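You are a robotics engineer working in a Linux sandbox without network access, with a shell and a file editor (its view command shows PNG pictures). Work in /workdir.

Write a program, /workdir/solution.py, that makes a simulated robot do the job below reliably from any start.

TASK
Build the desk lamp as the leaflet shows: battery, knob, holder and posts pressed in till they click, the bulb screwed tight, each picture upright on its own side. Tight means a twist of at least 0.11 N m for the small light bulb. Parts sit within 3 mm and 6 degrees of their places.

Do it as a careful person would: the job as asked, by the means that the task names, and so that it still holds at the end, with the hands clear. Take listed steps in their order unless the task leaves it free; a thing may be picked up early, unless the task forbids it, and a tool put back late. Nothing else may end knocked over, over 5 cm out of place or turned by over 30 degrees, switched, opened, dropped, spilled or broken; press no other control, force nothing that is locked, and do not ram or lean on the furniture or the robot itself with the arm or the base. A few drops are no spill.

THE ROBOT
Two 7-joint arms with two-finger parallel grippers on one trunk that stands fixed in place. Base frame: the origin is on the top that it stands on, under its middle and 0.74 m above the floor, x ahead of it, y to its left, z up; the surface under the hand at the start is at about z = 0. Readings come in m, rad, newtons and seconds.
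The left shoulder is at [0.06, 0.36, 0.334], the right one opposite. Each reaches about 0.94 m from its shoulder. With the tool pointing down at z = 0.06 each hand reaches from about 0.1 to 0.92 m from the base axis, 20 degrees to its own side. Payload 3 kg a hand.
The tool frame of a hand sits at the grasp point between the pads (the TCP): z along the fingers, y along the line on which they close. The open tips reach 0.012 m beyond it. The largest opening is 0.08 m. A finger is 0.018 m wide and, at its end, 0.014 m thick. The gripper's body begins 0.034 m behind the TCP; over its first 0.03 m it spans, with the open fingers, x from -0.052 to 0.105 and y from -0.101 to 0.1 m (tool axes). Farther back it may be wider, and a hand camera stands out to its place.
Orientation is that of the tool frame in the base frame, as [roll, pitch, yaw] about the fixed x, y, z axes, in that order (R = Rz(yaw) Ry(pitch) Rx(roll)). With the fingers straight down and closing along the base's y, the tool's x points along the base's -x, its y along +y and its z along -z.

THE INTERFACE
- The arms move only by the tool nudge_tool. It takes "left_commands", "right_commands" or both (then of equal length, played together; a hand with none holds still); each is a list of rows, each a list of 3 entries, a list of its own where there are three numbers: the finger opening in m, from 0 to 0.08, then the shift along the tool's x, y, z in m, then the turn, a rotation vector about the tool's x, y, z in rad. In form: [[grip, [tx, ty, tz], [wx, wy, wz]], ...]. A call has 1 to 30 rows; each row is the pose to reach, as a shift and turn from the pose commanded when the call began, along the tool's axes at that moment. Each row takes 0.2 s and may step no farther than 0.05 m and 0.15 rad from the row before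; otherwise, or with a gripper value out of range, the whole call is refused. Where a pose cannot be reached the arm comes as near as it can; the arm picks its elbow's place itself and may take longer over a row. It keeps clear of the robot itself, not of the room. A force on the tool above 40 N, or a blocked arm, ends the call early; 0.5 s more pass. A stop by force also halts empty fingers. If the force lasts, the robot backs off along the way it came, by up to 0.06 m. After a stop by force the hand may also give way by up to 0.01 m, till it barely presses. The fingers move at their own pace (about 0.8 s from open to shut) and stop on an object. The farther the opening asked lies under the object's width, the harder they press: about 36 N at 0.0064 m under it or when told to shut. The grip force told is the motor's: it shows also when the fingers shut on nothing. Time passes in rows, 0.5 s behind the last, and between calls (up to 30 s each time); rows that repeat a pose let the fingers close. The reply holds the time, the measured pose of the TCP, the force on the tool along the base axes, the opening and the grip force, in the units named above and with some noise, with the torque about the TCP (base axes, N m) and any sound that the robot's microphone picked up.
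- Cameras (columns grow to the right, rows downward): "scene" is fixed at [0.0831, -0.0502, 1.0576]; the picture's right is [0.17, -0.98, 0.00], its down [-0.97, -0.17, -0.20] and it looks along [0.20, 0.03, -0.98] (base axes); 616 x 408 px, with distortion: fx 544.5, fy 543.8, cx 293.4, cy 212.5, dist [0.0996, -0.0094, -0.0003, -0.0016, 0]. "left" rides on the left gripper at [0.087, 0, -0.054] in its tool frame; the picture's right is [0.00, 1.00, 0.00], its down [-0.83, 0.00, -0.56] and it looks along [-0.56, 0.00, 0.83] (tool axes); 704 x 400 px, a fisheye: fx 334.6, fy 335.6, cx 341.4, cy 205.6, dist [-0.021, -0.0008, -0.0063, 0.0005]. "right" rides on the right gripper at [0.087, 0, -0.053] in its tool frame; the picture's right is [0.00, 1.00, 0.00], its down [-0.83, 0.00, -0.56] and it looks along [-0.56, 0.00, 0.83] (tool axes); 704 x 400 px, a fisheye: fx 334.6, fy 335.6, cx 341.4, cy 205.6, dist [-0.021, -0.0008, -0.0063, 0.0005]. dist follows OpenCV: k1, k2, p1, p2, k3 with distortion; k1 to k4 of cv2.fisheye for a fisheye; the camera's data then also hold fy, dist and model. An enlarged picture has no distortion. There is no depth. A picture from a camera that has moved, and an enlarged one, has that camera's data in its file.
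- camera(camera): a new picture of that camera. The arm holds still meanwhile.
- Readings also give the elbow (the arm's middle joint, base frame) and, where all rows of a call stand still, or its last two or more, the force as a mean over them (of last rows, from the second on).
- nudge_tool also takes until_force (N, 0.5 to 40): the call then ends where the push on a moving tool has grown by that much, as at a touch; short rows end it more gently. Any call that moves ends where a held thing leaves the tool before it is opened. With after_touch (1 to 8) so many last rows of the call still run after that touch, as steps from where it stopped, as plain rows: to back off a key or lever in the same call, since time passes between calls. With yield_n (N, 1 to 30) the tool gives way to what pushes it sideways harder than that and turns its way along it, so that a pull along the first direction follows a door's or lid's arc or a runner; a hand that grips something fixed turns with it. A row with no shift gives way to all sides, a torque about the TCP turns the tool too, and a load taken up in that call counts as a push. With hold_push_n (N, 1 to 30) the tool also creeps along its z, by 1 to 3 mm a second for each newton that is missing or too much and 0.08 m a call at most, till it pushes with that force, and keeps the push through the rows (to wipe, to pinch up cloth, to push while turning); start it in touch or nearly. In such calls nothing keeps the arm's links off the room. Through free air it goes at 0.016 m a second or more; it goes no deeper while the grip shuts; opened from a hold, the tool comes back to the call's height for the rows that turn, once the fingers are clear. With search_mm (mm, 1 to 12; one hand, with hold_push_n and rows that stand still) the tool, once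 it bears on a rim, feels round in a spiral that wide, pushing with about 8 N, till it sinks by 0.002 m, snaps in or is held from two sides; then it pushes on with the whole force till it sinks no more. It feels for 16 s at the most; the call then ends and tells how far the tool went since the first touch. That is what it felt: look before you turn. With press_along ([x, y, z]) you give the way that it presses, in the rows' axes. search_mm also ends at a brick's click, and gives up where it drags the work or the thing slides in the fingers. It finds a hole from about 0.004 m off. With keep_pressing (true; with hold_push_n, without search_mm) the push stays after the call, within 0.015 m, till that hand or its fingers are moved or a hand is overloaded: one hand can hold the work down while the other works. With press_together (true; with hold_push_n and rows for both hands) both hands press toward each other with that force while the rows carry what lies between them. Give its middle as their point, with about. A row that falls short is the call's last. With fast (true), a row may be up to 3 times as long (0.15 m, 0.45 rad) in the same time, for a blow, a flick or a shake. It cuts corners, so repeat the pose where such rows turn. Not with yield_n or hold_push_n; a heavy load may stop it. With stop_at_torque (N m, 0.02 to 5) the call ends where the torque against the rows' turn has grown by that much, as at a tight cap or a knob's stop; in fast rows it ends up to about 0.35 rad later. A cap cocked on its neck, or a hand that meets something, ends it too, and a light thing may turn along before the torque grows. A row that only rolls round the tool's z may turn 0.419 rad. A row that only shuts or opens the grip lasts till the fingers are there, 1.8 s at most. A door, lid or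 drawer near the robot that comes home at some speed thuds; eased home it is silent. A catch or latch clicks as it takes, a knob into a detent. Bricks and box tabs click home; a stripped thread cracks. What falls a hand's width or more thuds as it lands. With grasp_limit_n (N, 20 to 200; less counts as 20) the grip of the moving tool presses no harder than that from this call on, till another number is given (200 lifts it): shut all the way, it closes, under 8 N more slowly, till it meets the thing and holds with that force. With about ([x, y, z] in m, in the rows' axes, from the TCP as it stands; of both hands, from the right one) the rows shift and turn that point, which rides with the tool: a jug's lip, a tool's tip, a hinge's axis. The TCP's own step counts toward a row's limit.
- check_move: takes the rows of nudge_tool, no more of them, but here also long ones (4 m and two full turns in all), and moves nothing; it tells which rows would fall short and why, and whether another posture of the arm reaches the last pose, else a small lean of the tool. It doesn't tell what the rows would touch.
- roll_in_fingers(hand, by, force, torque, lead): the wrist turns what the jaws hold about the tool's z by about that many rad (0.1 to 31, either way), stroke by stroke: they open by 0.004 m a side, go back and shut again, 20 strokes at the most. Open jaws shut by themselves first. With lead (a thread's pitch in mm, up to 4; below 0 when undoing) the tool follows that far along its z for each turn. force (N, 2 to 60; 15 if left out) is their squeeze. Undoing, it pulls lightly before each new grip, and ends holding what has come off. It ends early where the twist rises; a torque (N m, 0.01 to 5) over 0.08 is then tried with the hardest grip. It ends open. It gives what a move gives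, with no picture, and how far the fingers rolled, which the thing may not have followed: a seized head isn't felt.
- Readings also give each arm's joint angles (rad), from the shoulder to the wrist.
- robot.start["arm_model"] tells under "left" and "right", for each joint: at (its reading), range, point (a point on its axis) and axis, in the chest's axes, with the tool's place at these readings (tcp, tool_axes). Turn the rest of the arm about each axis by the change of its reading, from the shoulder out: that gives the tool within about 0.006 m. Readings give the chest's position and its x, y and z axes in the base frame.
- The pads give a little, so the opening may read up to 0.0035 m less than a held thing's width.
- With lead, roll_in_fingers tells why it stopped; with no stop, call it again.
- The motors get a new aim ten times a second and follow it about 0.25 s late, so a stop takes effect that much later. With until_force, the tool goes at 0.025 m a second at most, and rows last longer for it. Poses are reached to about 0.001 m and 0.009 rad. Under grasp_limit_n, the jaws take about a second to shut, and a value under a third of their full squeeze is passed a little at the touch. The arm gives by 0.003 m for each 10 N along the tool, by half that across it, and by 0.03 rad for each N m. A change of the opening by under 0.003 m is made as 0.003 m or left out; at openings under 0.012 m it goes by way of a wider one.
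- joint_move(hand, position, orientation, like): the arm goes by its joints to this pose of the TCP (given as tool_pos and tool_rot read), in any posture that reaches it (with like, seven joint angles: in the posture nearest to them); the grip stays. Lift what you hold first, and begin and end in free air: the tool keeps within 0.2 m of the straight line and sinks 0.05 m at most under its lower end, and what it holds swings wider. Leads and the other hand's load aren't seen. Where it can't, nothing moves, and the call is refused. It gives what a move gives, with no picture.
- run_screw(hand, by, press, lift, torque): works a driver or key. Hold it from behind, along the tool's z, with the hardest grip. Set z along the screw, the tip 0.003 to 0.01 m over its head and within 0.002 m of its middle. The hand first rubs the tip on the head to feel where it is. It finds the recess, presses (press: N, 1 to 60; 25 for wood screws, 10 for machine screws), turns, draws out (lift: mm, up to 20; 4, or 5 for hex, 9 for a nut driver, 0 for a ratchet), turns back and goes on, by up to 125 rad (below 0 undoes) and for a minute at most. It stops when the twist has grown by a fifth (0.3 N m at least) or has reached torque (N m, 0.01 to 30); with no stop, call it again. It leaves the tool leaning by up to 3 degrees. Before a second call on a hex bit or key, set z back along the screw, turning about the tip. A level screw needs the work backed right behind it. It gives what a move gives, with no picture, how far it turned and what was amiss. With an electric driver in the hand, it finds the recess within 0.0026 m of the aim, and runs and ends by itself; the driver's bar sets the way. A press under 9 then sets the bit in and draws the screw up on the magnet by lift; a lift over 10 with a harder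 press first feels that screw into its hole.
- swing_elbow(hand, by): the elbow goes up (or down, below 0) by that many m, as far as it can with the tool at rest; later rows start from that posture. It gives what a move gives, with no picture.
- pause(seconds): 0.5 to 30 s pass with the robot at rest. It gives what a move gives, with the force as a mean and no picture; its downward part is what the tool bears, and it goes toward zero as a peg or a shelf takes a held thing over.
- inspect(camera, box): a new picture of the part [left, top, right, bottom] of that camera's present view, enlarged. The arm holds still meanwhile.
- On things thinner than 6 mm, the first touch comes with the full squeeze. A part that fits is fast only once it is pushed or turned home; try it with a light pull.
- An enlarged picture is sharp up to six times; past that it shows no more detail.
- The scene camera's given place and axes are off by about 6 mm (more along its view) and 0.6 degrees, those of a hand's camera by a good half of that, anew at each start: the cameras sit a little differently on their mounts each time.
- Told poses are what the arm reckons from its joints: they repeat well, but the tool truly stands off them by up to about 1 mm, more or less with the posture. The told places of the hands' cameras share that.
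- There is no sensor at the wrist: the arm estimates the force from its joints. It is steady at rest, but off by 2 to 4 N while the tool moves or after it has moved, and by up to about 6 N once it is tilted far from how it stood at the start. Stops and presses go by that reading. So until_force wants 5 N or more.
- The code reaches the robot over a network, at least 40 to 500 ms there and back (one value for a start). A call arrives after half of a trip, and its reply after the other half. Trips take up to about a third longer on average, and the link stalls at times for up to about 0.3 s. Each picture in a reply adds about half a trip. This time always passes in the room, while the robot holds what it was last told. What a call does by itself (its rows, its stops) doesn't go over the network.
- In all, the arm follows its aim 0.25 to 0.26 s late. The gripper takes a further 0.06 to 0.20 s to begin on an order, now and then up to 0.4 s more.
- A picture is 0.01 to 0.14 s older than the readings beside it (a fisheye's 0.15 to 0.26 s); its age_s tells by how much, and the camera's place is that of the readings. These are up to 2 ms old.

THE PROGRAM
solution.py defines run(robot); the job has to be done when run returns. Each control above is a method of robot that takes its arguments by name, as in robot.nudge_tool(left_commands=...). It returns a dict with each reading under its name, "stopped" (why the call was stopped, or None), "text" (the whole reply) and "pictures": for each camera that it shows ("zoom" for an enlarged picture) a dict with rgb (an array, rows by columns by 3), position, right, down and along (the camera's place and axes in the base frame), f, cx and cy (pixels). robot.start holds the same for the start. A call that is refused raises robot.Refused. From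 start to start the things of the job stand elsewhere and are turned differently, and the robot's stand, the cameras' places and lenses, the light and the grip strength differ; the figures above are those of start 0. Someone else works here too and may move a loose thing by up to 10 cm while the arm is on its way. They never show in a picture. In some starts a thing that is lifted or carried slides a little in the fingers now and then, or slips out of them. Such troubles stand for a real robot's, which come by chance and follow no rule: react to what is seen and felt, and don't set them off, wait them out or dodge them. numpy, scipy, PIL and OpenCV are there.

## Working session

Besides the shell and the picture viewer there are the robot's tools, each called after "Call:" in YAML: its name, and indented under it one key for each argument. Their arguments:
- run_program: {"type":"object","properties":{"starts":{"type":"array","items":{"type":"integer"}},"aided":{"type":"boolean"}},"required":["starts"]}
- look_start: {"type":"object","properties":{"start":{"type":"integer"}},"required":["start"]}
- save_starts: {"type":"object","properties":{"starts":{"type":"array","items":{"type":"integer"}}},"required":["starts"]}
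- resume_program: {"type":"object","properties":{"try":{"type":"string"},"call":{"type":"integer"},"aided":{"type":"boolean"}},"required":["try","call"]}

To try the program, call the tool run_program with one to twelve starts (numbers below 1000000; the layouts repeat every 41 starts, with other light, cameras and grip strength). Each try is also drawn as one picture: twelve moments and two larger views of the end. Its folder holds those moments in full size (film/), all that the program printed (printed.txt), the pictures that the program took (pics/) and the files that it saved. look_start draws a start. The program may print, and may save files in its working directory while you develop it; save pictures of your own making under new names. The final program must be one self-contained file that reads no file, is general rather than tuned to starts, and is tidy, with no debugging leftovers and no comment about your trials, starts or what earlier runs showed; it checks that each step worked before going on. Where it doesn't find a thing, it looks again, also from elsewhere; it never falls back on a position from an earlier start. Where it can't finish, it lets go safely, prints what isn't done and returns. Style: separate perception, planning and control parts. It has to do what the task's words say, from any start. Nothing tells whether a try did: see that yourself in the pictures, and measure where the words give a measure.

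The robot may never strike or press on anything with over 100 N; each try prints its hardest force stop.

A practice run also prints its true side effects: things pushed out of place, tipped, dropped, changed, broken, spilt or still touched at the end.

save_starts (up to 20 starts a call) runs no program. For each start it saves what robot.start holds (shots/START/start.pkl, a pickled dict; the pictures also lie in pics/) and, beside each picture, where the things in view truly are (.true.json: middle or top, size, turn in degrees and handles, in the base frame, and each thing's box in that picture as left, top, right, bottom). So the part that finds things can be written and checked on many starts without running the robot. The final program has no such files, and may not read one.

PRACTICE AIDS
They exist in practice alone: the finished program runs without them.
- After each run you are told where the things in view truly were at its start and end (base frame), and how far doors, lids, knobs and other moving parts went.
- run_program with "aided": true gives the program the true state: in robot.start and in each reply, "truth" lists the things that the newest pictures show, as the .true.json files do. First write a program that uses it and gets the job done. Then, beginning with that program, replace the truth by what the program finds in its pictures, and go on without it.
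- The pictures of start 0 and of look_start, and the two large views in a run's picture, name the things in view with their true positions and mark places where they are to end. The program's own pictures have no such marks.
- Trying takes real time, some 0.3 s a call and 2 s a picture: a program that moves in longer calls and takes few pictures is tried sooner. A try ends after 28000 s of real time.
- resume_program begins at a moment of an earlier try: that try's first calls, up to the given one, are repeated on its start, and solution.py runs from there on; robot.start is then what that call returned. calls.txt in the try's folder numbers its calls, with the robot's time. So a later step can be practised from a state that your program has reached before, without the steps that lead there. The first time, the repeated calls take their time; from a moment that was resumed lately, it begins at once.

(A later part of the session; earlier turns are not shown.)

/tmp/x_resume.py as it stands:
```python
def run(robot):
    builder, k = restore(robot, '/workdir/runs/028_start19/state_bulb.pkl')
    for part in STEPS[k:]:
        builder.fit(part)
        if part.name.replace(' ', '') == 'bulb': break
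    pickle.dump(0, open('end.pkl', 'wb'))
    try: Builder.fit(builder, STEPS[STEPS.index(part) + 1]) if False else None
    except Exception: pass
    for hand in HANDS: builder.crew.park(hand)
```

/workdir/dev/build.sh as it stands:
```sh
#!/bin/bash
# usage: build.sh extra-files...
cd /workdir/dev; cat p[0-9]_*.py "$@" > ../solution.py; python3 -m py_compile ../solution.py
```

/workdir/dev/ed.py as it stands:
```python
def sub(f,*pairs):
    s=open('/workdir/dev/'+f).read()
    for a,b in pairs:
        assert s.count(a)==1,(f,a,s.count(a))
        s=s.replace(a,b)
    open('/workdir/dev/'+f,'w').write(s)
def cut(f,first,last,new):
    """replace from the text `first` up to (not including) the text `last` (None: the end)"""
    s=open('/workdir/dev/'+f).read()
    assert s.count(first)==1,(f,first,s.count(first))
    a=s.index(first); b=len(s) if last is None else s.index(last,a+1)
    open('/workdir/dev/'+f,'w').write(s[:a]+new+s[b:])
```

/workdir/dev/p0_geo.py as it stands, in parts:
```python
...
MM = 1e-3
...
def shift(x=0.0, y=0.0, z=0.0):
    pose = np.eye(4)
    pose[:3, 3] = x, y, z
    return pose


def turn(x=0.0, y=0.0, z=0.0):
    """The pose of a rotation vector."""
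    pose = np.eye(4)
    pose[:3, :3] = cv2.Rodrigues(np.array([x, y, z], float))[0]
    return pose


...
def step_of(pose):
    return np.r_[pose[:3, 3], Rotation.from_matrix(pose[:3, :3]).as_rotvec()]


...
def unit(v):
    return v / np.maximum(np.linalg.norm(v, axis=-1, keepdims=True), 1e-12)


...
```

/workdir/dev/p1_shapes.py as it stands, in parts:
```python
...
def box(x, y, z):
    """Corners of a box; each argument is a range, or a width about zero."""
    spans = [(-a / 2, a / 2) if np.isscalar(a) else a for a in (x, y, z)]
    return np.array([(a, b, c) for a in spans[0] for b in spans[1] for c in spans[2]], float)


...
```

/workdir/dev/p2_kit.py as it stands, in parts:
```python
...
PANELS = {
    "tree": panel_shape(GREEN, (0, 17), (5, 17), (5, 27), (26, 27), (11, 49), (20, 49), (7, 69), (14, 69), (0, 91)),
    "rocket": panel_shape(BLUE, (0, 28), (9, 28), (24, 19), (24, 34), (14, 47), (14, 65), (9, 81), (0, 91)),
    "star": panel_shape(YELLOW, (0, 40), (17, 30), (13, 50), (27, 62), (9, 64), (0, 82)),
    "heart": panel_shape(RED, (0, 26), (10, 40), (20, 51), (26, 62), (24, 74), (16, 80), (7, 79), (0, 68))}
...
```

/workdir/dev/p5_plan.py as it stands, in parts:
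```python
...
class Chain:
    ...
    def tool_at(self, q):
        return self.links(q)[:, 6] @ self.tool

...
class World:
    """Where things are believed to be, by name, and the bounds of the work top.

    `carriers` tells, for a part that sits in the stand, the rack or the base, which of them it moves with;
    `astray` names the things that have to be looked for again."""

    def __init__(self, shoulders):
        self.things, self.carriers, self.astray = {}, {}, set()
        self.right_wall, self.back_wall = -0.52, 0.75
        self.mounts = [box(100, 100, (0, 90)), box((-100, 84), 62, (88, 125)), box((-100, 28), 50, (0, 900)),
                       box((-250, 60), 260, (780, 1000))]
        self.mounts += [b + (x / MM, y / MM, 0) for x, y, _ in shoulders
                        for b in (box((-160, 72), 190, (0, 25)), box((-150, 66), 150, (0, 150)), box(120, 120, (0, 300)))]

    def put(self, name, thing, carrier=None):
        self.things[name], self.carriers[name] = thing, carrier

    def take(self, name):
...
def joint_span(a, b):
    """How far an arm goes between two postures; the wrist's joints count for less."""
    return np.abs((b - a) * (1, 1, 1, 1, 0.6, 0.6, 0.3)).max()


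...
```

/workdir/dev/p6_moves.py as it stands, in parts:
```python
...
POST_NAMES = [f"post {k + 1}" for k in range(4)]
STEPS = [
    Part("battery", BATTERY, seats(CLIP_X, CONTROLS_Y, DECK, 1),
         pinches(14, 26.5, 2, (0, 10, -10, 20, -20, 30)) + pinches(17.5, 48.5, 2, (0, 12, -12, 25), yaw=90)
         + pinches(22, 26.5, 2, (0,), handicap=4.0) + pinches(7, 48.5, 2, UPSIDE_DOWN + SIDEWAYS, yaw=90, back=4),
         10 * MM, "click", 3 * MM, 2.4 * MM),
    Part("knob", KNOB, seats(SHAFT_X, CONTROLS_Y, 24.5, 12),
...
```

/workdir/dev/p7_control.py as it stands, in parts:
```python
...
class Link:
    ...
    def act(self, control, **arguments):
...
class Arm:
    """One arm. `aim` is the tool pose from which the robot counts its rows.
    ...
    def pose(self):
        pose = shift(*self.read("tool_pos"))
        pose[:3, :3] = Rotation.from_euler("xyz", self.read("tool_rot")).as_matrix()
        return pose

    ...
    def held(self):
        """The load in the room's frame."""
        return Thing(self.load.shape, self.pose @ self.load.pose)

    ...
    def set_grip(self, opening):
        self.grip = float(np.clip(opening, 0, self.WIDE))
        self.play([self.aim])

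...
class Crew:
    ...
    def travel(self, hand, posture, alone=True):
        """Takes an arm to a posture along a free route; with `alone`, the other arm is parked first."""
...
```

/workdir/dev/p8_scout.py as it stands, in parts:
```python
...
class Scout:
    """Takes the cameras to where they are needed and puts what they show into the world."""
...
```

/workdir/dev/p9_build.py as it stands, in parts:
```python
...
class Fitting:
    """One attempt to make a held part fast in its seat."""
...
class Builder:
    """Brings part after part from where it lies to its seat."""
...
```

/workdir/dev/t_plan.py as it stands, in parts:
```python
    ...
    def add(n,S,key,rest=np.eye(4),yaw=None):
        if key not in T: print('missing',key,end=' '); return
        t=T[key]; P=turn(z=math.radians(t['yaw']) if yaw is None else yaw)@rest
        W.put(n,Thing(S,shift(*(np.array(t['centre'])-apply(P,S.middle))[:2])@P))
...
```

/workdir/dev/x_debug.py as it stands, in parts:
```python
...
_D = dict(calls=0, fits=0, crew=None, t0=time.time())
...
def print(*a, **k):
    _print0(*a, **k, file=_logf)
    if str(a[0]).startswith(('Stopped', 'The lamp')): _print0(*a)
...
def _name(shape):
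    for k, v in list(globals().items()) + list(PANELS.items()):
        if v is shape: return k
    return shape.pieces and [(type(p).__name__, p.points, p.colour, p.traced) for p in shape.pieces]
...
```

```bash
cd /workdir/dev; cat x_drop.py p1_shapes.py p3_vision.py
```

```text
# development only: lets each part fall once, to practise finding it again
_rng = None
_pick0 = Builder.pick
_dropped = set()
def _pick(self, part, reach):
    global _rng
    _pick0(self, part, reach); arm = self.holder
    if _rng is None: _rng = np.random.default_rng(int(abs(self.world.things['base'].pose[0, 3]) * 1e3) + SEED)
    if arm and part.name not in _dropped and part.name in DROPS:
        _dropped.add(part.name); h = _rng.choice(HEIGHTS); side = _rng.normal(size=2) * _rng.choice([0.002, 0.02]) * (h > 0.03 and 1 or 0.3)
        print('===== DROP', part.name, 'from', h + .045, side)
        if h: arm.rise(h)
        goal = shift(*np.clip(side, -.03, .03), 0.01) @ arm.aim @ turn(y=_rng.normal() * .04); s = step_of(inv(arm.aim) @ goal); w = min(arm.width + .012, .08)
        self.crew.link.act('nudge_tool', **{arm.hand + '_commands': [[w, (s[:3] * k / 4).tolist(), (s[3:] * k / 4).tolist()] for k in (1, 2, 3, 4, 4, 4)]})
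        arm.aim = goal; arm.set_grip(0.0)
Builder.pick = _pick
_fit1 = Builder.fit
def _fit2(self, part):
    try: _fit1(self, part)
    except Setback as e:
        print('===== FAILED', part.name, e); _print0('FAILED', part.name); self.world.astray.clear()
        if self.holder: raise
Builder.fit = _fit2
DROPS = [p.name for p in STEPS]; HEIGHTS = [0, 0, 0.04, 0.12]; SEED = 0


# ======================================================================================
# Shapes: what things look like and how much room they take (drawn in mm)
# ======================================================================================

WOOD, DARK, WHITE, RED, BLUE, YELLOW, GREEN, TABLE, ANY = range(9)


def box(x, y, z):
    """Corners of a box; each argument is a range, or a width about zero."""
    spans = [(-a / 2, a / 2) if np.isscalar(a) else a for a in (x, y, z)]
    return np.array([(a, b, c) for a in spans[0] for b in spans[1] for c in spans[2]], float)


def rounded(corners, radius):
    """Points of a box whose edges are rounded off."""
    ways = unit(np.array([way for way in itertools.product((-1.0, 0.0, 1.0), repeat=3) if any(way)]))
    return ((corners - radius * np.sign(corners - corners.mean(0)))[:, None] + radius * ways).reshape(-1, 3)


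def ring(radius, z, x=0.0, y=0.0, sides=36):
    angle = np.arange(sides) * 2 * math.pi / sides
    return np.c_[x + radius * np.cos(angle), y + radius * np.sin(angle), np.full(sides, z)]


def square(width, z, x=0.0, y=0.0):
    return np.array([(-1, -1, 0), (1, -1, 0), (1, 1, 0), (-1, 1, 0)]) * width / 2 + (x, y, z)


def lathe(*profile, x=0.0, y=0.0):
    """Points of a round body from (radius, height) pairs."""
    return np.vstack([ring(radius, z, x, y) for radius, z in profile])


class Solid:
    """A convex piece of one colour. One that isn't `traced` only hides what lies behind it."""

    def __init__(self, points, colour=ANY, traced=True):
        self.points, self.colour, self.traced = np.asarray(points, float) * MM, colour, traced
        hull = ConvexHull(self.points)
        self.planes = np.unique(hull.equations.round(7), axis=0)
        normals = hull.equations[:, :3]
        self.edges = [(*self.points[np.delete(hull.simplices[i], k)], normals[i], normals[j])
                      for i, near in enumerate(hull.neighbors) for k, j in enumerate(near)
                      if traced and j > i and normals[i] @ normals[j] < 1 - 1e-6]


class Mark:
    """A hole or a print on a face of a solid, given by its rim."""

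    def __init__(self, rim, colour=DARK, traced=True):
        self.points, self.colour, self.traced = np.asarray(rim, float) * MM, colour, traced
        self.normal = unit(np.cross(self.points, np.roll(self.points, -1, 0)).sum(0))
        self.edges = [(a, b, self.normal, -self.normal)
                      for a, b in zip(self.points, np.roll(self.points, -1, 0)) if traced]


class Shape:
    """Solids and marks, with their edges tabled.

    `bulk` lists the boxes that others must keep out of; `kind` is the shape that this one is built on."""

    def __init__(self, *pieces, bulk=None, kind=None):
        self.pieces, self.kind = pieces, kind or self
        self.solids = [p for p in pieces if isinstance(p, Solid)]
        self.points = np.vstack([p.points for p in self.solids])
        self.main_colour, self.colours = pieces[0].colour, {p.colour for p in pieces} - {ANY}
        self.low, self.high = self.points.min(0), self.points.max(0)
        self.middle = (self.low + self.high) / 2
        self.radius = float(np.linalg.norm(self.points - self.middle, axis=1).max())
        self.corners = box(*zip(self.low, self.high))
        self.bulk = [np.array(b) * MM for b in bulk] if bulk else [self.corners]
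        self.planes = np.vstack([p.planes for p in self.solids])
        self.first_plane = np.cumsum([0] + [len(p.planes) for p in self.solids[:-1]])
        self.edges = np.array([e for p in pieces for e in p.edges]).reshape(-1, 4, 3)
        self.inside = np.array([p.points.mean(0) for p in pieces for _ in p.edges]).reshape(-1, 3)
        self.colour = np.array([p.colour for p in pieces for _ in p.edges], int)
        self.sharp = np.einsum("ij,ij->i", self.edges[:, 2], self.edges[:, 3]) < 0.5

    def hides(self, eye, points):
        """Which of the points can't be seen from the eye (all in the shape's frame)."""
        start = self.planes[:, :3] @ eye + self.planes[:, 3] + 0.08 * MM
        rate = (points - eye) @ self.planes[:, :3].T
        crossing = -start / np.where(np.abs(rate) < 1e-12, 1e-12, rate)
        enter = np.maximum.reduceat(np.where(rate < 0, crossing, 0), self.first_plane, axis=1)
        leave = np.minimum.reduceat(np.where(rate < 0, 1, crossing), self.first_plane, axis=1)
        return (enter < np.minimum(leave, 1)).any(1)


@dataclass
class Thing:
    shape: Shape
    pose: np.ndarray

    @property
    def middle(self):
        return apply(self.pose, self.shape.middle)

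    @property
    def corners(self):
        return apply(self.pose, self.shape.corners)

    def hides(self, eye, points):
        """Which of the points (room frame) can't be seen from the eye."""
        ahead, back = self.middle - eye, inv(self.pose)
        near = ahead @ ahead - np.maximum(unit(points - eye) @ ahead, 0) ** 2 < self.shape.radius ** 2
        if near.any():
            near[near] = self.shape.hides(apply(back, eye), apply(back, points[near]))
        return near


def grown(thing, margin):
    """The corners of a thing's box, moved out by a margin."""
    shape = thing.shape
    return apply(thing.pose, shape.corners + margin * np.sign(shape.corners - shape.middle))


def joined(first, *others):
    """The things as one rigid thing, in the first one's frame."""
    pieces = [type(piece)(apply(inv(first.pose) @ thing.pose, piece.points) / MM, piece.colour, piece.traced)
              for thing in others for piece in thing.shape.pieces]
    return Thing(Shape(*first.shape.pieces, *pieces, kind=first.shape), first.pose) if others else first


# ======================================================================================
# Perception: pictures, their colours, and fitting shapes to them
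# ======================================================================================

# Mean and spread of log(red / green), log(blue / green) and log brightness, each less the table's.
TINTS = [(TABLE, (0.0, -0.01, -0.05), (0.035, 0.06, 0.4)), (TABLE, (0.05, -0.08, -0.4), (0.04, 0.06, 0.3)),
         (WHITE, (0.14, 0.07, 0.25), (0.045, 0.08, 0.4)), (WOOD, (0.33, -0.25, -0.05), (0.07, 0.09, 0.4)),
         (DARK, (0.14, 0.08, -1.0), (0.08, 0.15, 0.25)), (DARK, (0.3, -0.15, -1.6), (0.2, 0.3, 0.4)),
         (RED, (1.1, 0.0, -0.6), (0.3, 0.12, 0.5)), (BLUE, (-0.3, 0.6, -0.5), (0.2, 0.17, 0.5)),
         (GREEN, (-0.6, -0.68, -0.3), (0.2, 0.15, 0.5)), (YELLOW, (0.35, -1.3, -0.4), (0.12, 0.4, 0.6))]


def contrast(change):
    """The size of a change in red, green and blue; a change of hue counts for more than one of brightness."""
    return np.sqrt(change.mean(-1) ** 2 + 4 * change.var(-1))


class View:
    """An enlarged (distortion-free) picture with the pose of its camera: x right, y down, z ahead.

    `balance` is the table's tint in this camera; `hands` are the robot's own parts that may be in the way."""

    def __init__(self, picture, pose, balance=None, hands=()):
        self.rgb, self.pose, self.hands = picture["rgb"], pose, list(hands)
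        self.f, self.centre = picture["f"], np.array([picture["cx"], picture["cy"]])
        self.size = np.array(self.rgb.shape[1::-1])
        self._blurred = {}
        self.balance = self._table_tint() if balance is None else balance

    def blurred(self, sigma):
        if sigma not in self._blurred:
            self._blurred[sigma] = cv2.GaussianBlur(self.rgb.astype(np.float32), (0, 0), sigma)
        return self._blurred[sigma]

    def _tints(self):
        red, green, blue = np.log(self.blurred(1.5) + 4).transpose(2, 0, 1)
        return np.stack([red - green, blue - green, (red + green + blue) / 3])

    def _table_tint(self):
        tints = self._tints()[:, ::4, ::4].reshape(3, -1)
        return np.median(tints[:, tints[0] < np.percentile(tints[0], 55)], axis=1)

    @cached_property
    def colours(self):
        tints = self._tints()
        cost = [sum(((t - float(zero + m)) / s) ** 2 + 2 * math.log(s) for t, zero, m, s in zip(tints, self.balance, mean, spread))
                for _, mean, spread in TINTS]
        return np.array([colour for colour, _, _ in TINTS], np.uint8)[np.argmin(cost, axis=0)]

    def edge_maps(self, width):
        """For normals at 0, 45, 90 and 135 degrees: how clear an edge lies within about `width` px of each pixel."""
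        image, maps = np.log(self.blurred(1.5) + 12), []
        down, across = np.gradient(image, axis=(0, 1))
        for angle in np.arange(4) * math.pi / 4:
            slope = contrast(math.cos(angle) * across + math.sin(angle) * down)
            near = cv2.dilate(slope ** 2 / (slope ** 2 + 0.02 ** 2), np.ones((int(width) | 1,) * 2, np.uint8))
            maps.append(cv2.GaussianBlur(near, (0, 0), width / 2))
        return np.array(maps)

    def colours_at(self, pixels):
        x, y = np.moveaxis(np.clip(pixels.round().astype(int), 0, self.size - 1), -1, 0)
        return self.colours[y, x]

    def pixels(self, points):
        """Where points given in the camera's frame appear."""
        return self.f * points[..., :2] / np.maximum(points[..., 2:], 1e-3) + self.centre

    def shows(self, pixels, border=3):
        return ((pixels > border) & (pixels < self.size - 1 - border)).all(-1)

    def hidden(self, points, things):
        """Which of the points (room frame) lie behind one of the things or the hands."""
        return np.any([thing.hides(self.pose[:3, 3], points) for thing in [*things, *self.hands]], axis=0)

    def flattened(self, centre, count, pitch, things=()):
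        """The colours on a level grid of 2 * count + 1 points a side, rows along y.

        It holds ANY where tall things are in the way, and where low ones account for the colour."""
        steps = np.arange(-count, count + 1) * pitch
        points = centre + np.stack([*np.meshgrid(steps, steps), np.zeros((len(steps),) * 2)], -1).reshape(-1, 3)
        pixels = self.pixels(apply(inv(self.pose), points))
        colours, seen = self.colours_at(pixels), self.shows(pixels)
        for thing in [*things, *self.hands]:
            doubted = seen & ((colours == thing.shape.main_colour) | (thing.corners[:, 2].max() > 0.05))
            seen[doubted] = ~thing.hides(self.pose[:3, 3], points[doubted])
        return np.where(seen, colours, ANY).reshape(len(steps), -1)


@dataclass
class Outline:
    """Samples of a shape's visible edges: in the shape's frame, in the picture, and what lies inside them."""
    points: np.ndarray
    pixels: np.ndarray
    normals: np.ndarray
    edge: np.ndarray
    colour: np.ndarray
    rim: np.ndarray

    @property
    def weights(self):
        """What each sample counts for in a match: more on the rim, and more if its direction is rare."""
        weight = np.where(self.rim, 1, 0.3)
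        weight = weight / ((self.normals @ self.normals.T) ** 8 @ weight + 10)
        return weight / (weight.sum() + 0.1)


def outline(view, shape, pose, blockers=(), count=400):
    """The outline of a shape whose pose is given in the camera's frame."""
    eye = inv(pose)[:3, 3]
    a, b = shape.edges[:, 0], shape.edges[:, 1]
    front = np.einsum("ij,ikj->ik", eye - a, shape.edges[:, 2:]) > 0
    rim = front[:, 0] != front[:, 1]
    edges = np.flatnonzero(rim | (front[:, 0] & shape.sharp))
    ends = view.pixels(apply(pose, shape.edges[edges, :2]))
    length = np.minimum(np.linalg.norm(ends[:, 1] - ends[:, 0], axis=1), 3000)
    total = np.cumsum(length)
    at = np.arange(1, total[-1], min(max(total[-1] / count, 2.5), 12))
    which = np.searchsorted(total, at)
    edge = edges[which]
    points = b[edge] + ((total[which] - at) / length[which])[:, None] * (a[edge] - b[edge])
    seen = apply(pose, points)
    pixels = view.pixels(seen)
    keep = view.shows(pixels) & (seen[:, 2] > 0.02)
    keep[keep] = ~shape.hides(eye, points[keep]) & ~view.hidden(apply(view.pose, seen[keep]), blockers)
    edge, points, pixels = edge[keep], points[keep], pixels[keep]
    along = unit(view.pixels(apply(pose, points + 1e-4 * unit(b[edge] - a[edge]))) - pixels)
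    normals = along[:, ::-1] * (1, -1)
    inward = view.pixels(apply(pose, points + 1e-4 * unit(shape.inside[edge] - points))) - pixels
    normals *= np.where((inward * normals).sum(1) > 0, -1, 1)[:, None]
    return Outline(points, pixels, normals, edge, shape.colour[edge], rim[edge])


def find_edges(view, line, reach):
    """For each sample of an outline: how far outward the picture's edge lies (px), and how clear it is."""
    step = max(1.0, reach / 8)
    steps = np.arange(-math.ceil(reach / step) - 3, math.ceil(reach / step) + 4) * step
    image = view.blurred(0.7 if step < 2 else 1.5 if step < 4 else 3.0)
    places = line.pixels[:, None] + steps[:, None] * line.normals[:, None]
    sideways = 2 * step * line.normals[:, None, ::-1] * (1, -1)
    profile = sum(cv2.remap(image, (places + k * sideways).astype(np.float32), None, cv2.INTER_LINEAR,
                            borderMode=cv2.BORDER_REPLICATE) for k in (-1, 0, 1)) / 3
    slope = contrast((profile[:, 2:] - profile[:, :-2]) / (profile.mean((1, 2), keepdims=True) + 12))
    before, here, after = slope[:, 1:-3], slope[:, 2:-2], slope[:, 3:-1]
    own = (view.colours_at(places) == line.colour[:, None]) | (line.colour == ANY)[:, None]
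    suits = np.where(own[:, :-6], 1, 0.4) * np.where(own[:, 6:] & line.rim[:, None], 0.6, 1)
    clear = suits * here ** 2 / (here ** 2 + 0.05 ** 2) * ((here >= before) & (here > after))
    merit = clear * np.sqrt(here) * np.exp(-0.7 * (steps[3:-3] / reach) ** 2)
    best, rows = merit.argmax(1), np.arange(len(merit))
    before, here, after = before[rows, best], here[rows, best], after[rows, best]
    fine = np.clip(0.5 * (after - before) / np.maximum(2 * here - before - after, 1e-6), -0.5, 0.5)
    return steps[3:-3][best] + fine * step, clear[rows, best]


@dataclass
class Sighting:
    """A shape in a view. `place` gives its pose in the camera's frame for the unknowns of a fit."""
    view: View
    shape: Shape
    place: object
    blockers: list = field(default_factory=list)

    def edges(self, x, reach):
        """The outline, the picture's edges within `reach` (m) of it, and that reach in px."""
        pose = self.place(x)
        line = outline(self.view, self.shape, pose, self.blockers)
        if len(line.points) < 8:
            return None
        window = float(np.clip(reach * self.view.f / apply(pose, line.points)[:, 2].mean(), 2.0, 60.0))
        return (line, *find_edges(self.view, line, window), window)

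    def match(self, x):
        """How well the picture bears the shape out, from 0 to 1."""
        found = self.edges(x, 1.0 * MM)
        if found is None:
            return 0.0
        line, offset, clear, window = found
        return float(line.weights @ (clear / (1 + (offset / (0.5 * window)) ** 4)))


def match_of(view, shape, pose, blockers=()):
    return Sighting(view, shape, lambda _: inv(view.pose) @ pose, blockers).match(None)


def likeliest(view, thing, poses, count):
    """Of many poses near a thing's own, the few distinct ones that lay its outline best on the picture's edges."""
    line = outline(view, thing.shape, inv(view.pose) @ thing.pose, count=250)
    seen = inv(view.pose) @ poses
    pixels = view.pixels(line.points @ seen[:, :3, :3].transpose(0, 2, 1) + seen[:, None, :3, 3])
    x, y = np.moveaxis(np.clip(pixels.round().astype(int), 0, view.size - 1), -1, 0)
    facing = np.round(np.arctan2(*line.normals.T[::-1]) * 4 / math.pi).astype(int) % 4
    scores, best = view.edge_maps(5)[facing, y, x] @ line.weights, []
    for _ in range(count):
        best.append(int(np.argmax(scores)))
        scores[np.abs(pixels - pixels[best[-1]]).max((1, 2), initial=0) < 15] = -1
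    return poses[best]


def adjust(sightings, spread, reaches):
    """Finds the unknowns (zero, give or take `spread`) that lay the sighted shapes on the pictures' edges.

    `reaches` are the distances (m) within which edges are looked for, round by round."""
    spread = np.asarray(spread, float)
    x = np.zeros(len(spread))
    for reach in reaches:
        found = [(s, *edges) for s in sightings if (edges := s.edges(x, reach))]
        for _ in range(3):
            gram, pull = np.diag(spread ** -2), -x / spread ** 2
            for s, line, offset, clear, window in found:
                def miss(at):
                    moved = s.view.pixels(apply(s.place(at), line.points)) - line.pixels
                    return offset - (moved * line.normals).sum(1)
                now = miss(x)
                jac = np.stack([(now - miss(x + d)) * 1e5 for d in 1e-5 * np.eye(len(x))], 1)
                weight = clear * np.where(line.rim, 1, 0.4) / (1 + (now / (0.35 * window)) ** 2) ** 2 / window ** 2
                gram += jac.T @ (jac * weight[:, None])
                pull += jac.T @ (now * weight)
            x = x + np.linalg.solve(gram, pull)
    return x


def narrowing(reach):
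    """Reaches for `adjust`, from the given one down to a fine one."""
    return np.geomspace(reach, 0.45 * MM, 3 + int(math.log(max(reach / MM, 1)) / 0.5))


def refine(views, thing, frame, spread, reach, blockers=()):
    """Fits a thing that may be off by `spread`: along and about the frame's axes, then about its own z.

    Returns its pose and how well it matches."""
    local = inv(frame) @ thing.pose

    def pose(x):
        return frame @ step_pose(x[:6]) @ local @ turn(z=x[6])

    sightings = [Sighting(view, thing.shape, lambda x, back=inv(view.pose): back @ pose(x), blockers) for view in views]
    x = adjust(sightings, np.maximum(spread, 1e-6), narrowing(reach))
    return pose(x), max(s.match(x) for s in sightings)


def silhouette(view, thing, centre, count, pitch):
    """The thing's colours as they would show on the grid of `View.flattened`; TABLE beside it."""
    eye, out = view.pose[:3, 3], np.full((2 * count + 1,) * 2, TABLE, np.uint8)
    for piece in thing.shape.pieces:
        rays = apply(thing.pose, piece.points) - eye
        if isinstance(piece, Mark) and rays[0] @ thing.pose[:3, :3] @ piece.normal > 0:
            continue
        level = eye[:2] + rays[:, :2] * (centre[2] - eye[2]) / np.minimum(rays[:, 2:], -0.02)
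        corners = (16 * ((level - centre[:2]) / pitch + count)).round().astype(np.int32)
        cv2.fillPoly(out, [corners if isinstance(piece, Mark) else cv2.convexHull(corners)], piece.colour, cv2.LINE_8, 4)
    return out


def search(view, shape, stances, around, radius, blockers=()):
    """Slides the shape, in each stance (a pose at the origin), over the picture near a place.

    Returns (score, pose) for each stance, best first; a score of 1 means that all colours agree."""
    pitch = max(shape.radius / 40, radius / 70, 0.6 * MM)
    count, slide = int(1.45 * shape.radius / pitch) + 4, int(radius / pitch)
    maps, found = {}, []
    for stance in stances:
        middle = apply(stance, shape.middle)
        centre = np.array([*around[:2], round(min(middle[2], 0.02), 2)])
        if centre[2] not in maps:
            flat = view.flattened(centre, count + slide, pitch, blockers)
            maps[centre[2]] = {c: np.where(flat == ANY, 0.4, flat == c).astype(np.float32) for c in shape.colours}
        pose = shift(*(centre - middle)[:2]) @ stance
        drawn = silhouette(view, Thing(shape, pose), centre, count, pitch)
        body = (drawn != TABLE).astype(np.uint8)
        halo = cv2.dilate(body, np.ones((9, 9), np.uint8)) - body
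        areas = {c: max(int((drawn == c).sum()), 1) for c in maps[centre[2]]}
        score = 0
        for colour, area in areas.items():
            weights = (drawn == colour) * area ** -0.3 / sum(a ** 0.7 for a in areas.values())
            weights = weights - (colour == shape.main_colour) * 0.8 * halo / max(halo.sum(), 1)
            score = score + cv2.matchTemplate(maps[centre[2]][colour], weights.astype(np.float32), cv2.TM_CCORR)
        _, best, _, at = cv2.minMaxLoc(score)
        found.append((best, shift(*(np.array(at) - slide) * pitch) @ pose))
    return sorted(found, key=lambda f: -f[0])
```

```bash
cd /workdir/dev; cat t_plan.py; ls ../runs | tail -60 | tr '\n' ' '; ls ../shots | tr '\n' ' '; cat resume.sh
```

```text
import pickle,json,sys,time
for _f in ['p0_geo','p1_shapes','p2_kit','p3_vision','p4_find','p5_plan','p6_moves']: exec(open(f'/workdir/dev/{_f}.py').read())
np.set_printoptions(precision=2,suppress=True,linewidth=170)
def tpose(t,z=0): return flat_pose(*t['centre'][:2],math.radians(t['yaw']),z)
def make(s,rng):
    st=pickle.load(open(f'/workdir/shots/{s}/start.pkl','rb')); T={}
    for c in ('scene','left','right'):
        for t in json.load(open(f'/workdir/shots/{s}/pics/000_{c}.true.json'))['things']: T[t['name']+(str(t['centre']) if 'post' in t['name'] else '')]=t
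    import os
    f=f'/workdir/runs/008_start{s}/views.pkl'
    if os.path.exists(f): T.update(pickle.load(open(f,'rb'))[1])
    C={h:Chain(st,h) for h in HANDS}; W=World([c.shoulder for c in C.values()])
    def add(n,S,key,rest=np.eye(4),yaw=None):
        if key not in T: print('missing',key,end=' '); return
        t=T[key]; P=turn(z=math.radians(t['yaw']) if yaw is None else yaw)@rest
        W.put(n,Thing(S,shift(*(np.array(t['centre'])-apply(P,S.middle))[:2])@P))
    add('base',BASE,'lamp base'); add('stand',STAND,'lamp parts stand'); add('battery',BATTERY,'lamp battery'); add('knob',KNOB,'dimmer knob'); add('roof',ROOF,'lamp roof')
    add('holder',HOLDER,'bulb holder',STANCES[HOLDER][0],rng.uniform(0,6.28)); add('bulb',BULB,'small light bulb',STANCES[BULB][0],rng.uniform(0,6.28))
    if 'stand' in W.things:
        for n,p in zip(POST_NAMES,STAND_PLACES): W.put(n,Thing(POST,W.things['stand'].pose@shift(*np.array(p)*MM)),'stand')
    else:
        for n,t in zip(POST_NAMES,[t for k,t in T.items() if 'post' in k]): W.put(n,Thing(POST,tpose(t,.018)),'stand')
    ps={n:t for n in PANELS for k,t in T.items() if n in k}
    for n,t in ps.items(): W.put(n,Thing(PANELS[n],tpose(t,.004)),'rack')
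    if len(ps)==4: W.put('rack',Thing(RACK,flat_pose(*np.mean([t['centre'][:2] for t in ps.values()],0),math.radians(t['yaw']))))
    t=T['lamp leaflet']; W.put('leaflet',Thing(LEAFLET,tpose(t)@shift(0,-.093,.006)@turn(x=math.pi/3)))
    return W,Tactics(Planner(W,C))
if __name__=='__main__':
  for s in eval(sys.argv[1]):
    W,K=make(s,np.random.default_rng(s)); line=[]; t0=time.time()
    for part in STEPS:
        if part.name not in W.things: continue
        fin=K.final_grasps(part); txt=part.name[:6]+':'
        for it in range(3):
            c=K.pick(part,W.things[part.name].pose,fin); r,ch=c.reach,c.changes
            if r is None:
                sh=K.shove(part)
                if sh is None: txt+='NOPICK'; break
                txt+='PUSH%s%s'%(sh[0],(sh[2][:2]*1e3).round()); W.move(sh[0],shift(*sh[2])@W.things[sh[0]].pose); fin=K.final_grasps(part); continue
            txt+='%s%.1f'%(r.hand[0],r.cost)+('/%d°'%math.degrees(lean_of(r.tool@FINGERS_DOWN)) if lean_of(r.tool@FINGERS_DOWN)>.05 else '')
            W.take(part.name); h,g=r.hand,r.grasp
            if ch==2:
                p=K.resting_place(part,h,g,fin)
                if p is None: txt+='NOREST'; break
                W.put(part.name,Thing(part.shape,p.pose)); txt+='_'; continue
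            if ch==1:
                m=K.meeting(part,h,g,fin)
                if m is None: txt+='NOMEET'; break
                txt+='(z%d,%.2f,%.1f)'%(g.pose[2,3]*1e3,m[1].tool[2,3],m[0].cost+m[1].cost); h,g=m[1].hand,m[1].grasp
            se=cheapest(K.seatings(part,h,[g])); txt+='>%.1f'%se.cost; break
        W.put(part.name,Thing(part.shape,W.things['base'].pose@part.seats[0]),'base'); line.append(txt)
    print(s,' '.join(line),'%.0fs'%(time.time()-t0),flush=True)
021_start3 021_start9 022_start0 023_start1 023_start2 023_start3 023_start4 024_start2 025_start2 026_start5 027_start10 027_start11 027_start2 027_start6 027_start7 027_start8 028_start0 028_start12 028_start13 028_start14 028_start15 028_start16 028_start17 028_start18 028_start19 028_start9 029_start18 030_start18 031_start19 032_start0 032_start1 032_start14 032_start17 032_start19 032_start3 032_start4 032_start5 033_start0 033_start14 033_start15 033_start16 033_start18 033_start19 033_start2 033_start8 034_start17 034_start4 034_start6 035_start43 035_start46 035_start48 035_start49 035_start50 035_start51 035_start52 035_start53 035_start54 035_start56 035_start57 035_start59 0 1 10 11 12 13 14 15 16 17 18 19 2 3 4 5 6 7 8 9 #!/bin/bash
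# usage: resume.sh run part [last-part] [extra files]   -> builds a solution that goes on from the saved state
cd /workdir/dev; run=$1; part=$2; last=$3; shift 3
cat > /tmp/x_resume.py <<EOF
def run(robot):
    builder, k = restore(robot, '/workdir/runs/$run/state_$part.pkl')
    for part in STEPS[k:]:
        builder.fit(part)
        if part.name.replace(' ', '') == '$last': break
    pickle.dump(0, open('end.pkl', 'wb'))
    try: Builder.fit(builder, STEPS[STEPS.index(part) + 1]) if False else None
    except Exception: pass
    for hand in HANDS: builder.crew.park(hand)
EOF
./build.sh x_debug.py /tmp/x_resume.py "$@"
python3 -c "
import pickle; print('resume at call', pickle.load(open('/workdir/runs/$run/state_$part.pkl','rb'))['calls'])"
```

```bash
cd /workdir/dev; mkdir -p bak3; cp p*.py bak3/; cat > /tmp/e4.py <<'EOF'
from ed import *
sub('p5_plan.py',
("""        self.mounts += [b + (x / MM, y / MM, 0) for x, y, _ in shoulders
                        for b in (box((-160, 72), 190, (0, 25)), box((-150, 66), 150, (0, 150)), box(120, 120, (0, 300)))]
""", """        self.mounts += [b + (x / MM, y / MM, 0) for x, y, _ in shoulders for b in self.ARM_FOOT]
"""),
('''    `astray` names the things that have to be looked for again."""

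''', '''    `astray` names the things that have to be looked for again."""

    # An arm's foot, with the distance that the robot keeps from it.
    ARM_FOOT = [box((-160, 90), 140, (0, 300)), box((-160, 82), 174, (0, 300)), box((-160, 66), 198, (0, 170))]

'''))
EOF
PYTHONPATH=. python3 /tmp/e4.py
cat > x_drop2.py <<'EOF'
# development only: lets each part fall once somewhere on its way, to practise finding it again
_S = dict(rng=None, done=set())
def _let_fall(arm, goal):
    rng = _S['rng']; _S['done'].add(arm.part.name)
    move = goal[:3, 3] - arm.aim[:3, 3]; length = np.linalg.norm(move); speed = min(rng.uniform(0.01, 0.04), length / 6)
    k0 = int(rng.integers(0, 3)); w = min(arm.width + .012, .08); spin = rng.normal() * 0.03
    poses = [shift(*unit(move) * speed * k) @ arm.aim @ turn(y=spin * k) for k in range(1, 7)]
    print('===== DROP', arm.part.name, 'at', arm.held.middle * 1e3, 'speed', unit(move) * speed * 5)
    rows = [[arm.grip if k < k0 else w, s[:3].tolist(), s[3:].tolist()] for k, s in enumerate(step_of(inv(arm.aim) @ p) for p in poses)]
    arm.link.act('nudge_tool', **{arm.hand + '_commands': rows}); arm.aim = arm.pose; arm.set_grip(0.0)
_swing0 = Arm.swing
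def _swing(self, stops):
    for stop in stops:
        start = self.joints; legs = math.ceil(joint_span(start, stop) / 0.85)
        for q in np.linspace(start, stop, legs + 1)[1:]:
            if self.part and self.part.name not in _S['done'] and self.part.name in DROPS and _S['rng'].random() < 0.45:
                _let_fall(self, self.chain.tool_at((q + self.joints) / 2 if _S['rng'].random() < .3 else q)[0])
            _swing0(self, [q])
Arm.swing = _swing
_lineup0 = Fitting.line_up
def _lineup(self):
    self.crew.travel(self.arm.hand, self.reach.posture)
    if self.part.name not in _S['done'] and self.part.name in DROPS:
        r = _S['rng'].normal(size=2) * 0.02; _let_fall(self.arm, shift(*r, 0.01) @ self.arm.aim)
    return _lineup0(self)
Fitting.line_up = _lineup
_fit1 = Builder.fit
def _fit2(self, part):
    if _S['rng'] is None: _S['rng'] = np.random.default_rng(int(abs(self.world.things['base'].pose[0, 3]) * 1e4) + SEED)
    if part.name == 'bulb' and self.world.carriers.get('holder') != 'base': return
    if (part.name in PANELS or part.name == 'roof') and any(self.world.carriers.get(n) != 'base' for n in POST_NAMES): return
    try: _fit1(self, part)
    except Setback as e:
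        print('===== FAILED', part.name, e); _print0('FAILED', part.name); self.world.astray.clear()
        if self.holder: raise
Builder.fit = _fit2
Builder.PATIENCE = 7
_track0 = Scout.track_down
def _track(self, part, views):
    try: _track0(self, part, views)
    finally:
        st = dict(things={n: (_name(t.shape), t.pose) for n, t in self.world.things.items()}, carriers=dict(self.world.carriers), wall=self.world.right_wall,
                  start={k: v for k, v in self.crew.link.robot.start.items() if k != 'pictures'}, part=part.name, calls=_D['calls'])
        pickle.dump(st, open('lost_%s_%d.pkl' % (part.name.replace(' ', ''), _D['calls']), 'wb'))
Scout.track_down = _track
DROPS = [p.name for p in STEPS]; SEED = 0
EOF
OMP_NUM_THREADS=1 python3 t_plan.py "range(0,10)" > /tmp/tp1.txt & OMP_NUM_THREADS=1 python3 t_plan.py "range(10,20)" > /tmp/tp2.txt; wait; cat /tmp/tp1.txt /tmp/tp2.txt | cut -c1-330
```

```text
0 batter:NOPICK knob:r0.8>0.7 holder:l0.0(z0,0.17,0.7)>0.1 bulb:r1.1/14°_l0.0(z8,0.17,0.5)>0.0 post 1:r1.1/15°>0.3 post 2:r1.4/15°>0.3 post 3:r2.5/15°>0.5 post 4:r1.6/15°>1.0 tree:l0.5>0.8 rocket:l0.4>0.4 star:l0.1>0.6 heart:l0.6>0.3 roof:r2.2>0.0 29s
missing lamp parts stand 1 batter:r1.3>1.3 knob:l1.1/19°>1.0 holder:l0.5_r0.2(z0,0.23,0.7)>0.8 bulb:l0.0(z8,0.17,0.8)>0.0 post 1:l0.1>0.9 post 2:r0.7/14°>1.3 post 3:r0.1>0.0 post 4:r0.3>1.1 tree:l0.4>1.1 rocket:l0.7>0.7 star:r1.6>0.7 heart:l0.6>0.9 roof:r4.2/19°>0.4 18s
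2 batter:l0.0>1.3 knob:l1.7>0.7 holder:PUSHstand[-35.  -2.]l0.8/15°_l0.7(z0,0.30,0.3)>0.3 bulb:r0.1(z8,0.23,0.5)>0.2 post 1:l0.0>0.4 post 2:l0.5>0.5 post 3:r0.5>0.0 post 4:r0.6>1.1 tree:l0.7>0.7 rocket:l0.6>0.3 star:l0.3>0.5 heart:l0.7>0.3 roof:r1.3>0.2 36s
missing lamp parts stand 3 batter:l1.1>1.4 knob:l1.1>0.7 holder:l1.5_l0.8(z0,0.17,0.7)>0.1 bulb:r0.3_r0.6(z8,0.17,0.8)>0.0 post 1:r1.2>0.0 post 2:r1.2>0.0 post 3:r0.9>0.0 post 4:r0.9>0.8 tree:l0.0>0.3 rocket:l0.0>0.3 star:l0.0>0.3 heart:l0.1>0.3 roof:r1.8>0.0 16s
missing lamp parts stand 4 batter:l2.6/29°>2.1 knob:r0.9>0.8 holder:l0.1(z0,0.23,0.7)>0.6 bulb:r0.1(z8,0.23,0.5)>0.6 post 1:l0.0>0.5 post 2:r0.5>0.1 post 3:r0.1>0.9 post 4:r0.3>0.8 tree:l0.7>0.6 rocket:l0.3>1.0 star:l0.0>0.6 heart:l0.6>1.0 roof:r3.3>0.5 14s
5 batter:r0.4>1.9 knob:r1.4/20°>1.0 holder:l2.4(z0,0.17,0.7)>0.1 bulb:l0.0(z8,0.17,0.8)>0.0 post 1:l0.0>0.3 post 2:r0.6>0.0 post 3:r0.2>0.3 post 4:r0.3>0.8 tree:l0.4>0.3 rocket:l0.4>0.8 star:l0.2>0.3 heart:l0.5>0.8 roof:l1.8/25°>0.5 12s
6 batter:r0.2>1.7 knob:r0.0>1.0 holder:l0.2(z0,0.17,0.7)>0.1 bulb:l2.9(z8,0.17,0.8)>0.0 post 1:l0.2>0.0 post 2:l0.7>0.0 post 3:r0.4>0.6 post 4:r0.7>0.8 tree:l0.7>0.3 rocket:l2.1/14°>0.9 star:l1.5/14°>0.9 heart:l1.5/14°>0.9 roof:r1.8>0.0 13s
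missing lamp parts stand 7 batter:r0.1>1.3 knob:l0.9>0.7 holder:l0.1(z0,0.17,0.7)>0.4 bulb:l0.2(z8,0.17,0.8)>0.3 post 1:r0.5>0.5 post 2:r0.6>0.8 post 3:r0.3>0.0 post 4:r0.5>0.8 tree:l0.7/15°>1.7 rocket:l0.0>1.1 star:l0.0>0.9 heart:l0.1>0.7 roof:r4.3/25°>0.7 14s
8 batter:l0.3>1.3 knob:l2.4/25°>1.0 holder:r0.4_l0.7(z0,0.17,0.7)>0.1 bulb:l4.2/15°_l0.7(z8,0.17,0.8)>0.0 post 1:r0.6>0.0 post 2:r0.9>0.0 post 3:r0.7>0.0 post 4:r0.9>0.8 tree:l0.1>0.3 rocket:l0.0>0.3 star:l0.0>0.3 heart:l0.1>0.3 roof:r2.5>0.0 13s
missing lamp parts stand missing lamp parts stand 10 batter:r0.0>1.3 knob:l0.7>0.7 holder:r0.0(z0,0.17,0.7)>0.1 bulb:r2.9/21°_l0.8(z8,0.23,0.5)>0.0 post 1:l0.5>0.0 post 2:r1.5>0.0 post 3:l1.9>0.0 post 4:r1.4/14°>1.1 tree:l0.4>0.3 rocket:l0.3>0.3 star:l0.1>0.3 heart:l0.5>0.3 roof:r1.8>0.0 14s
11 batter:l1.4>2.1 knob:r0.1>0.7 holder:NOPICK bulb:r0.4(z8,0.17,0.8)>0.3 post 1:r1.1/14°>0.3 post 2:r1.4>0.0 post 3:r1.8/14°>0.3 post 4:r1.5/14°>1.0 tree:l0.2>0.8 rocket:l0.0>0.4 star:l0.0>0.7 heart:l0.1>0.3 roof:r2.9/25°>0.5 41s
missing lamp parts stand 12 batter:r0.4>1.3 knob:r0.4>0.7 holder:r0.9(z0,0.17,0.7)>0.1 bulb:l1.3(z8,0.17,0.8)>0.0 post 1:l0.6>0.0 post 2:r1.4/14°>0.3 post 3:l2.3>0.1 post 4:r1.5/14°>1.1 tree:l0.7>0.3 rocket:l0.2>0.3 star:l0.0>0.3 heart:l0.5>0.3 roof:r2.4/20°>0.4 13sTraceback (most recent call last):
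  File "/workdir/dev/t_plan.py", line 30, in <module>
    W,K=make(s,np.random.default_rng(s)); line=[]; t0=time.time()
        ~~~~^^^^^^^^^^^^^^^^^^^^^^^^^^^^
  File "/workdir/dev/t_plan.py", line 26, in make
    t=T['lamp leaflet']; W.put('leaflet',Thing(LEAFLET,tpose(t)@shift(0,-.093,.006)@turn(x=math.pi/3)))
      ~^^^^^^^^^^^^^^^^
KeyError: 'lamp leaflet'
Traceback (most recent call last):
  File "/workdir/dev/t_plan.py", line 37, in <module>
    sh=K.shove(part)
  File "<string>", line 343, in shove
  File "<string>", line 322, in pushing
KeyError: 'stand'
```

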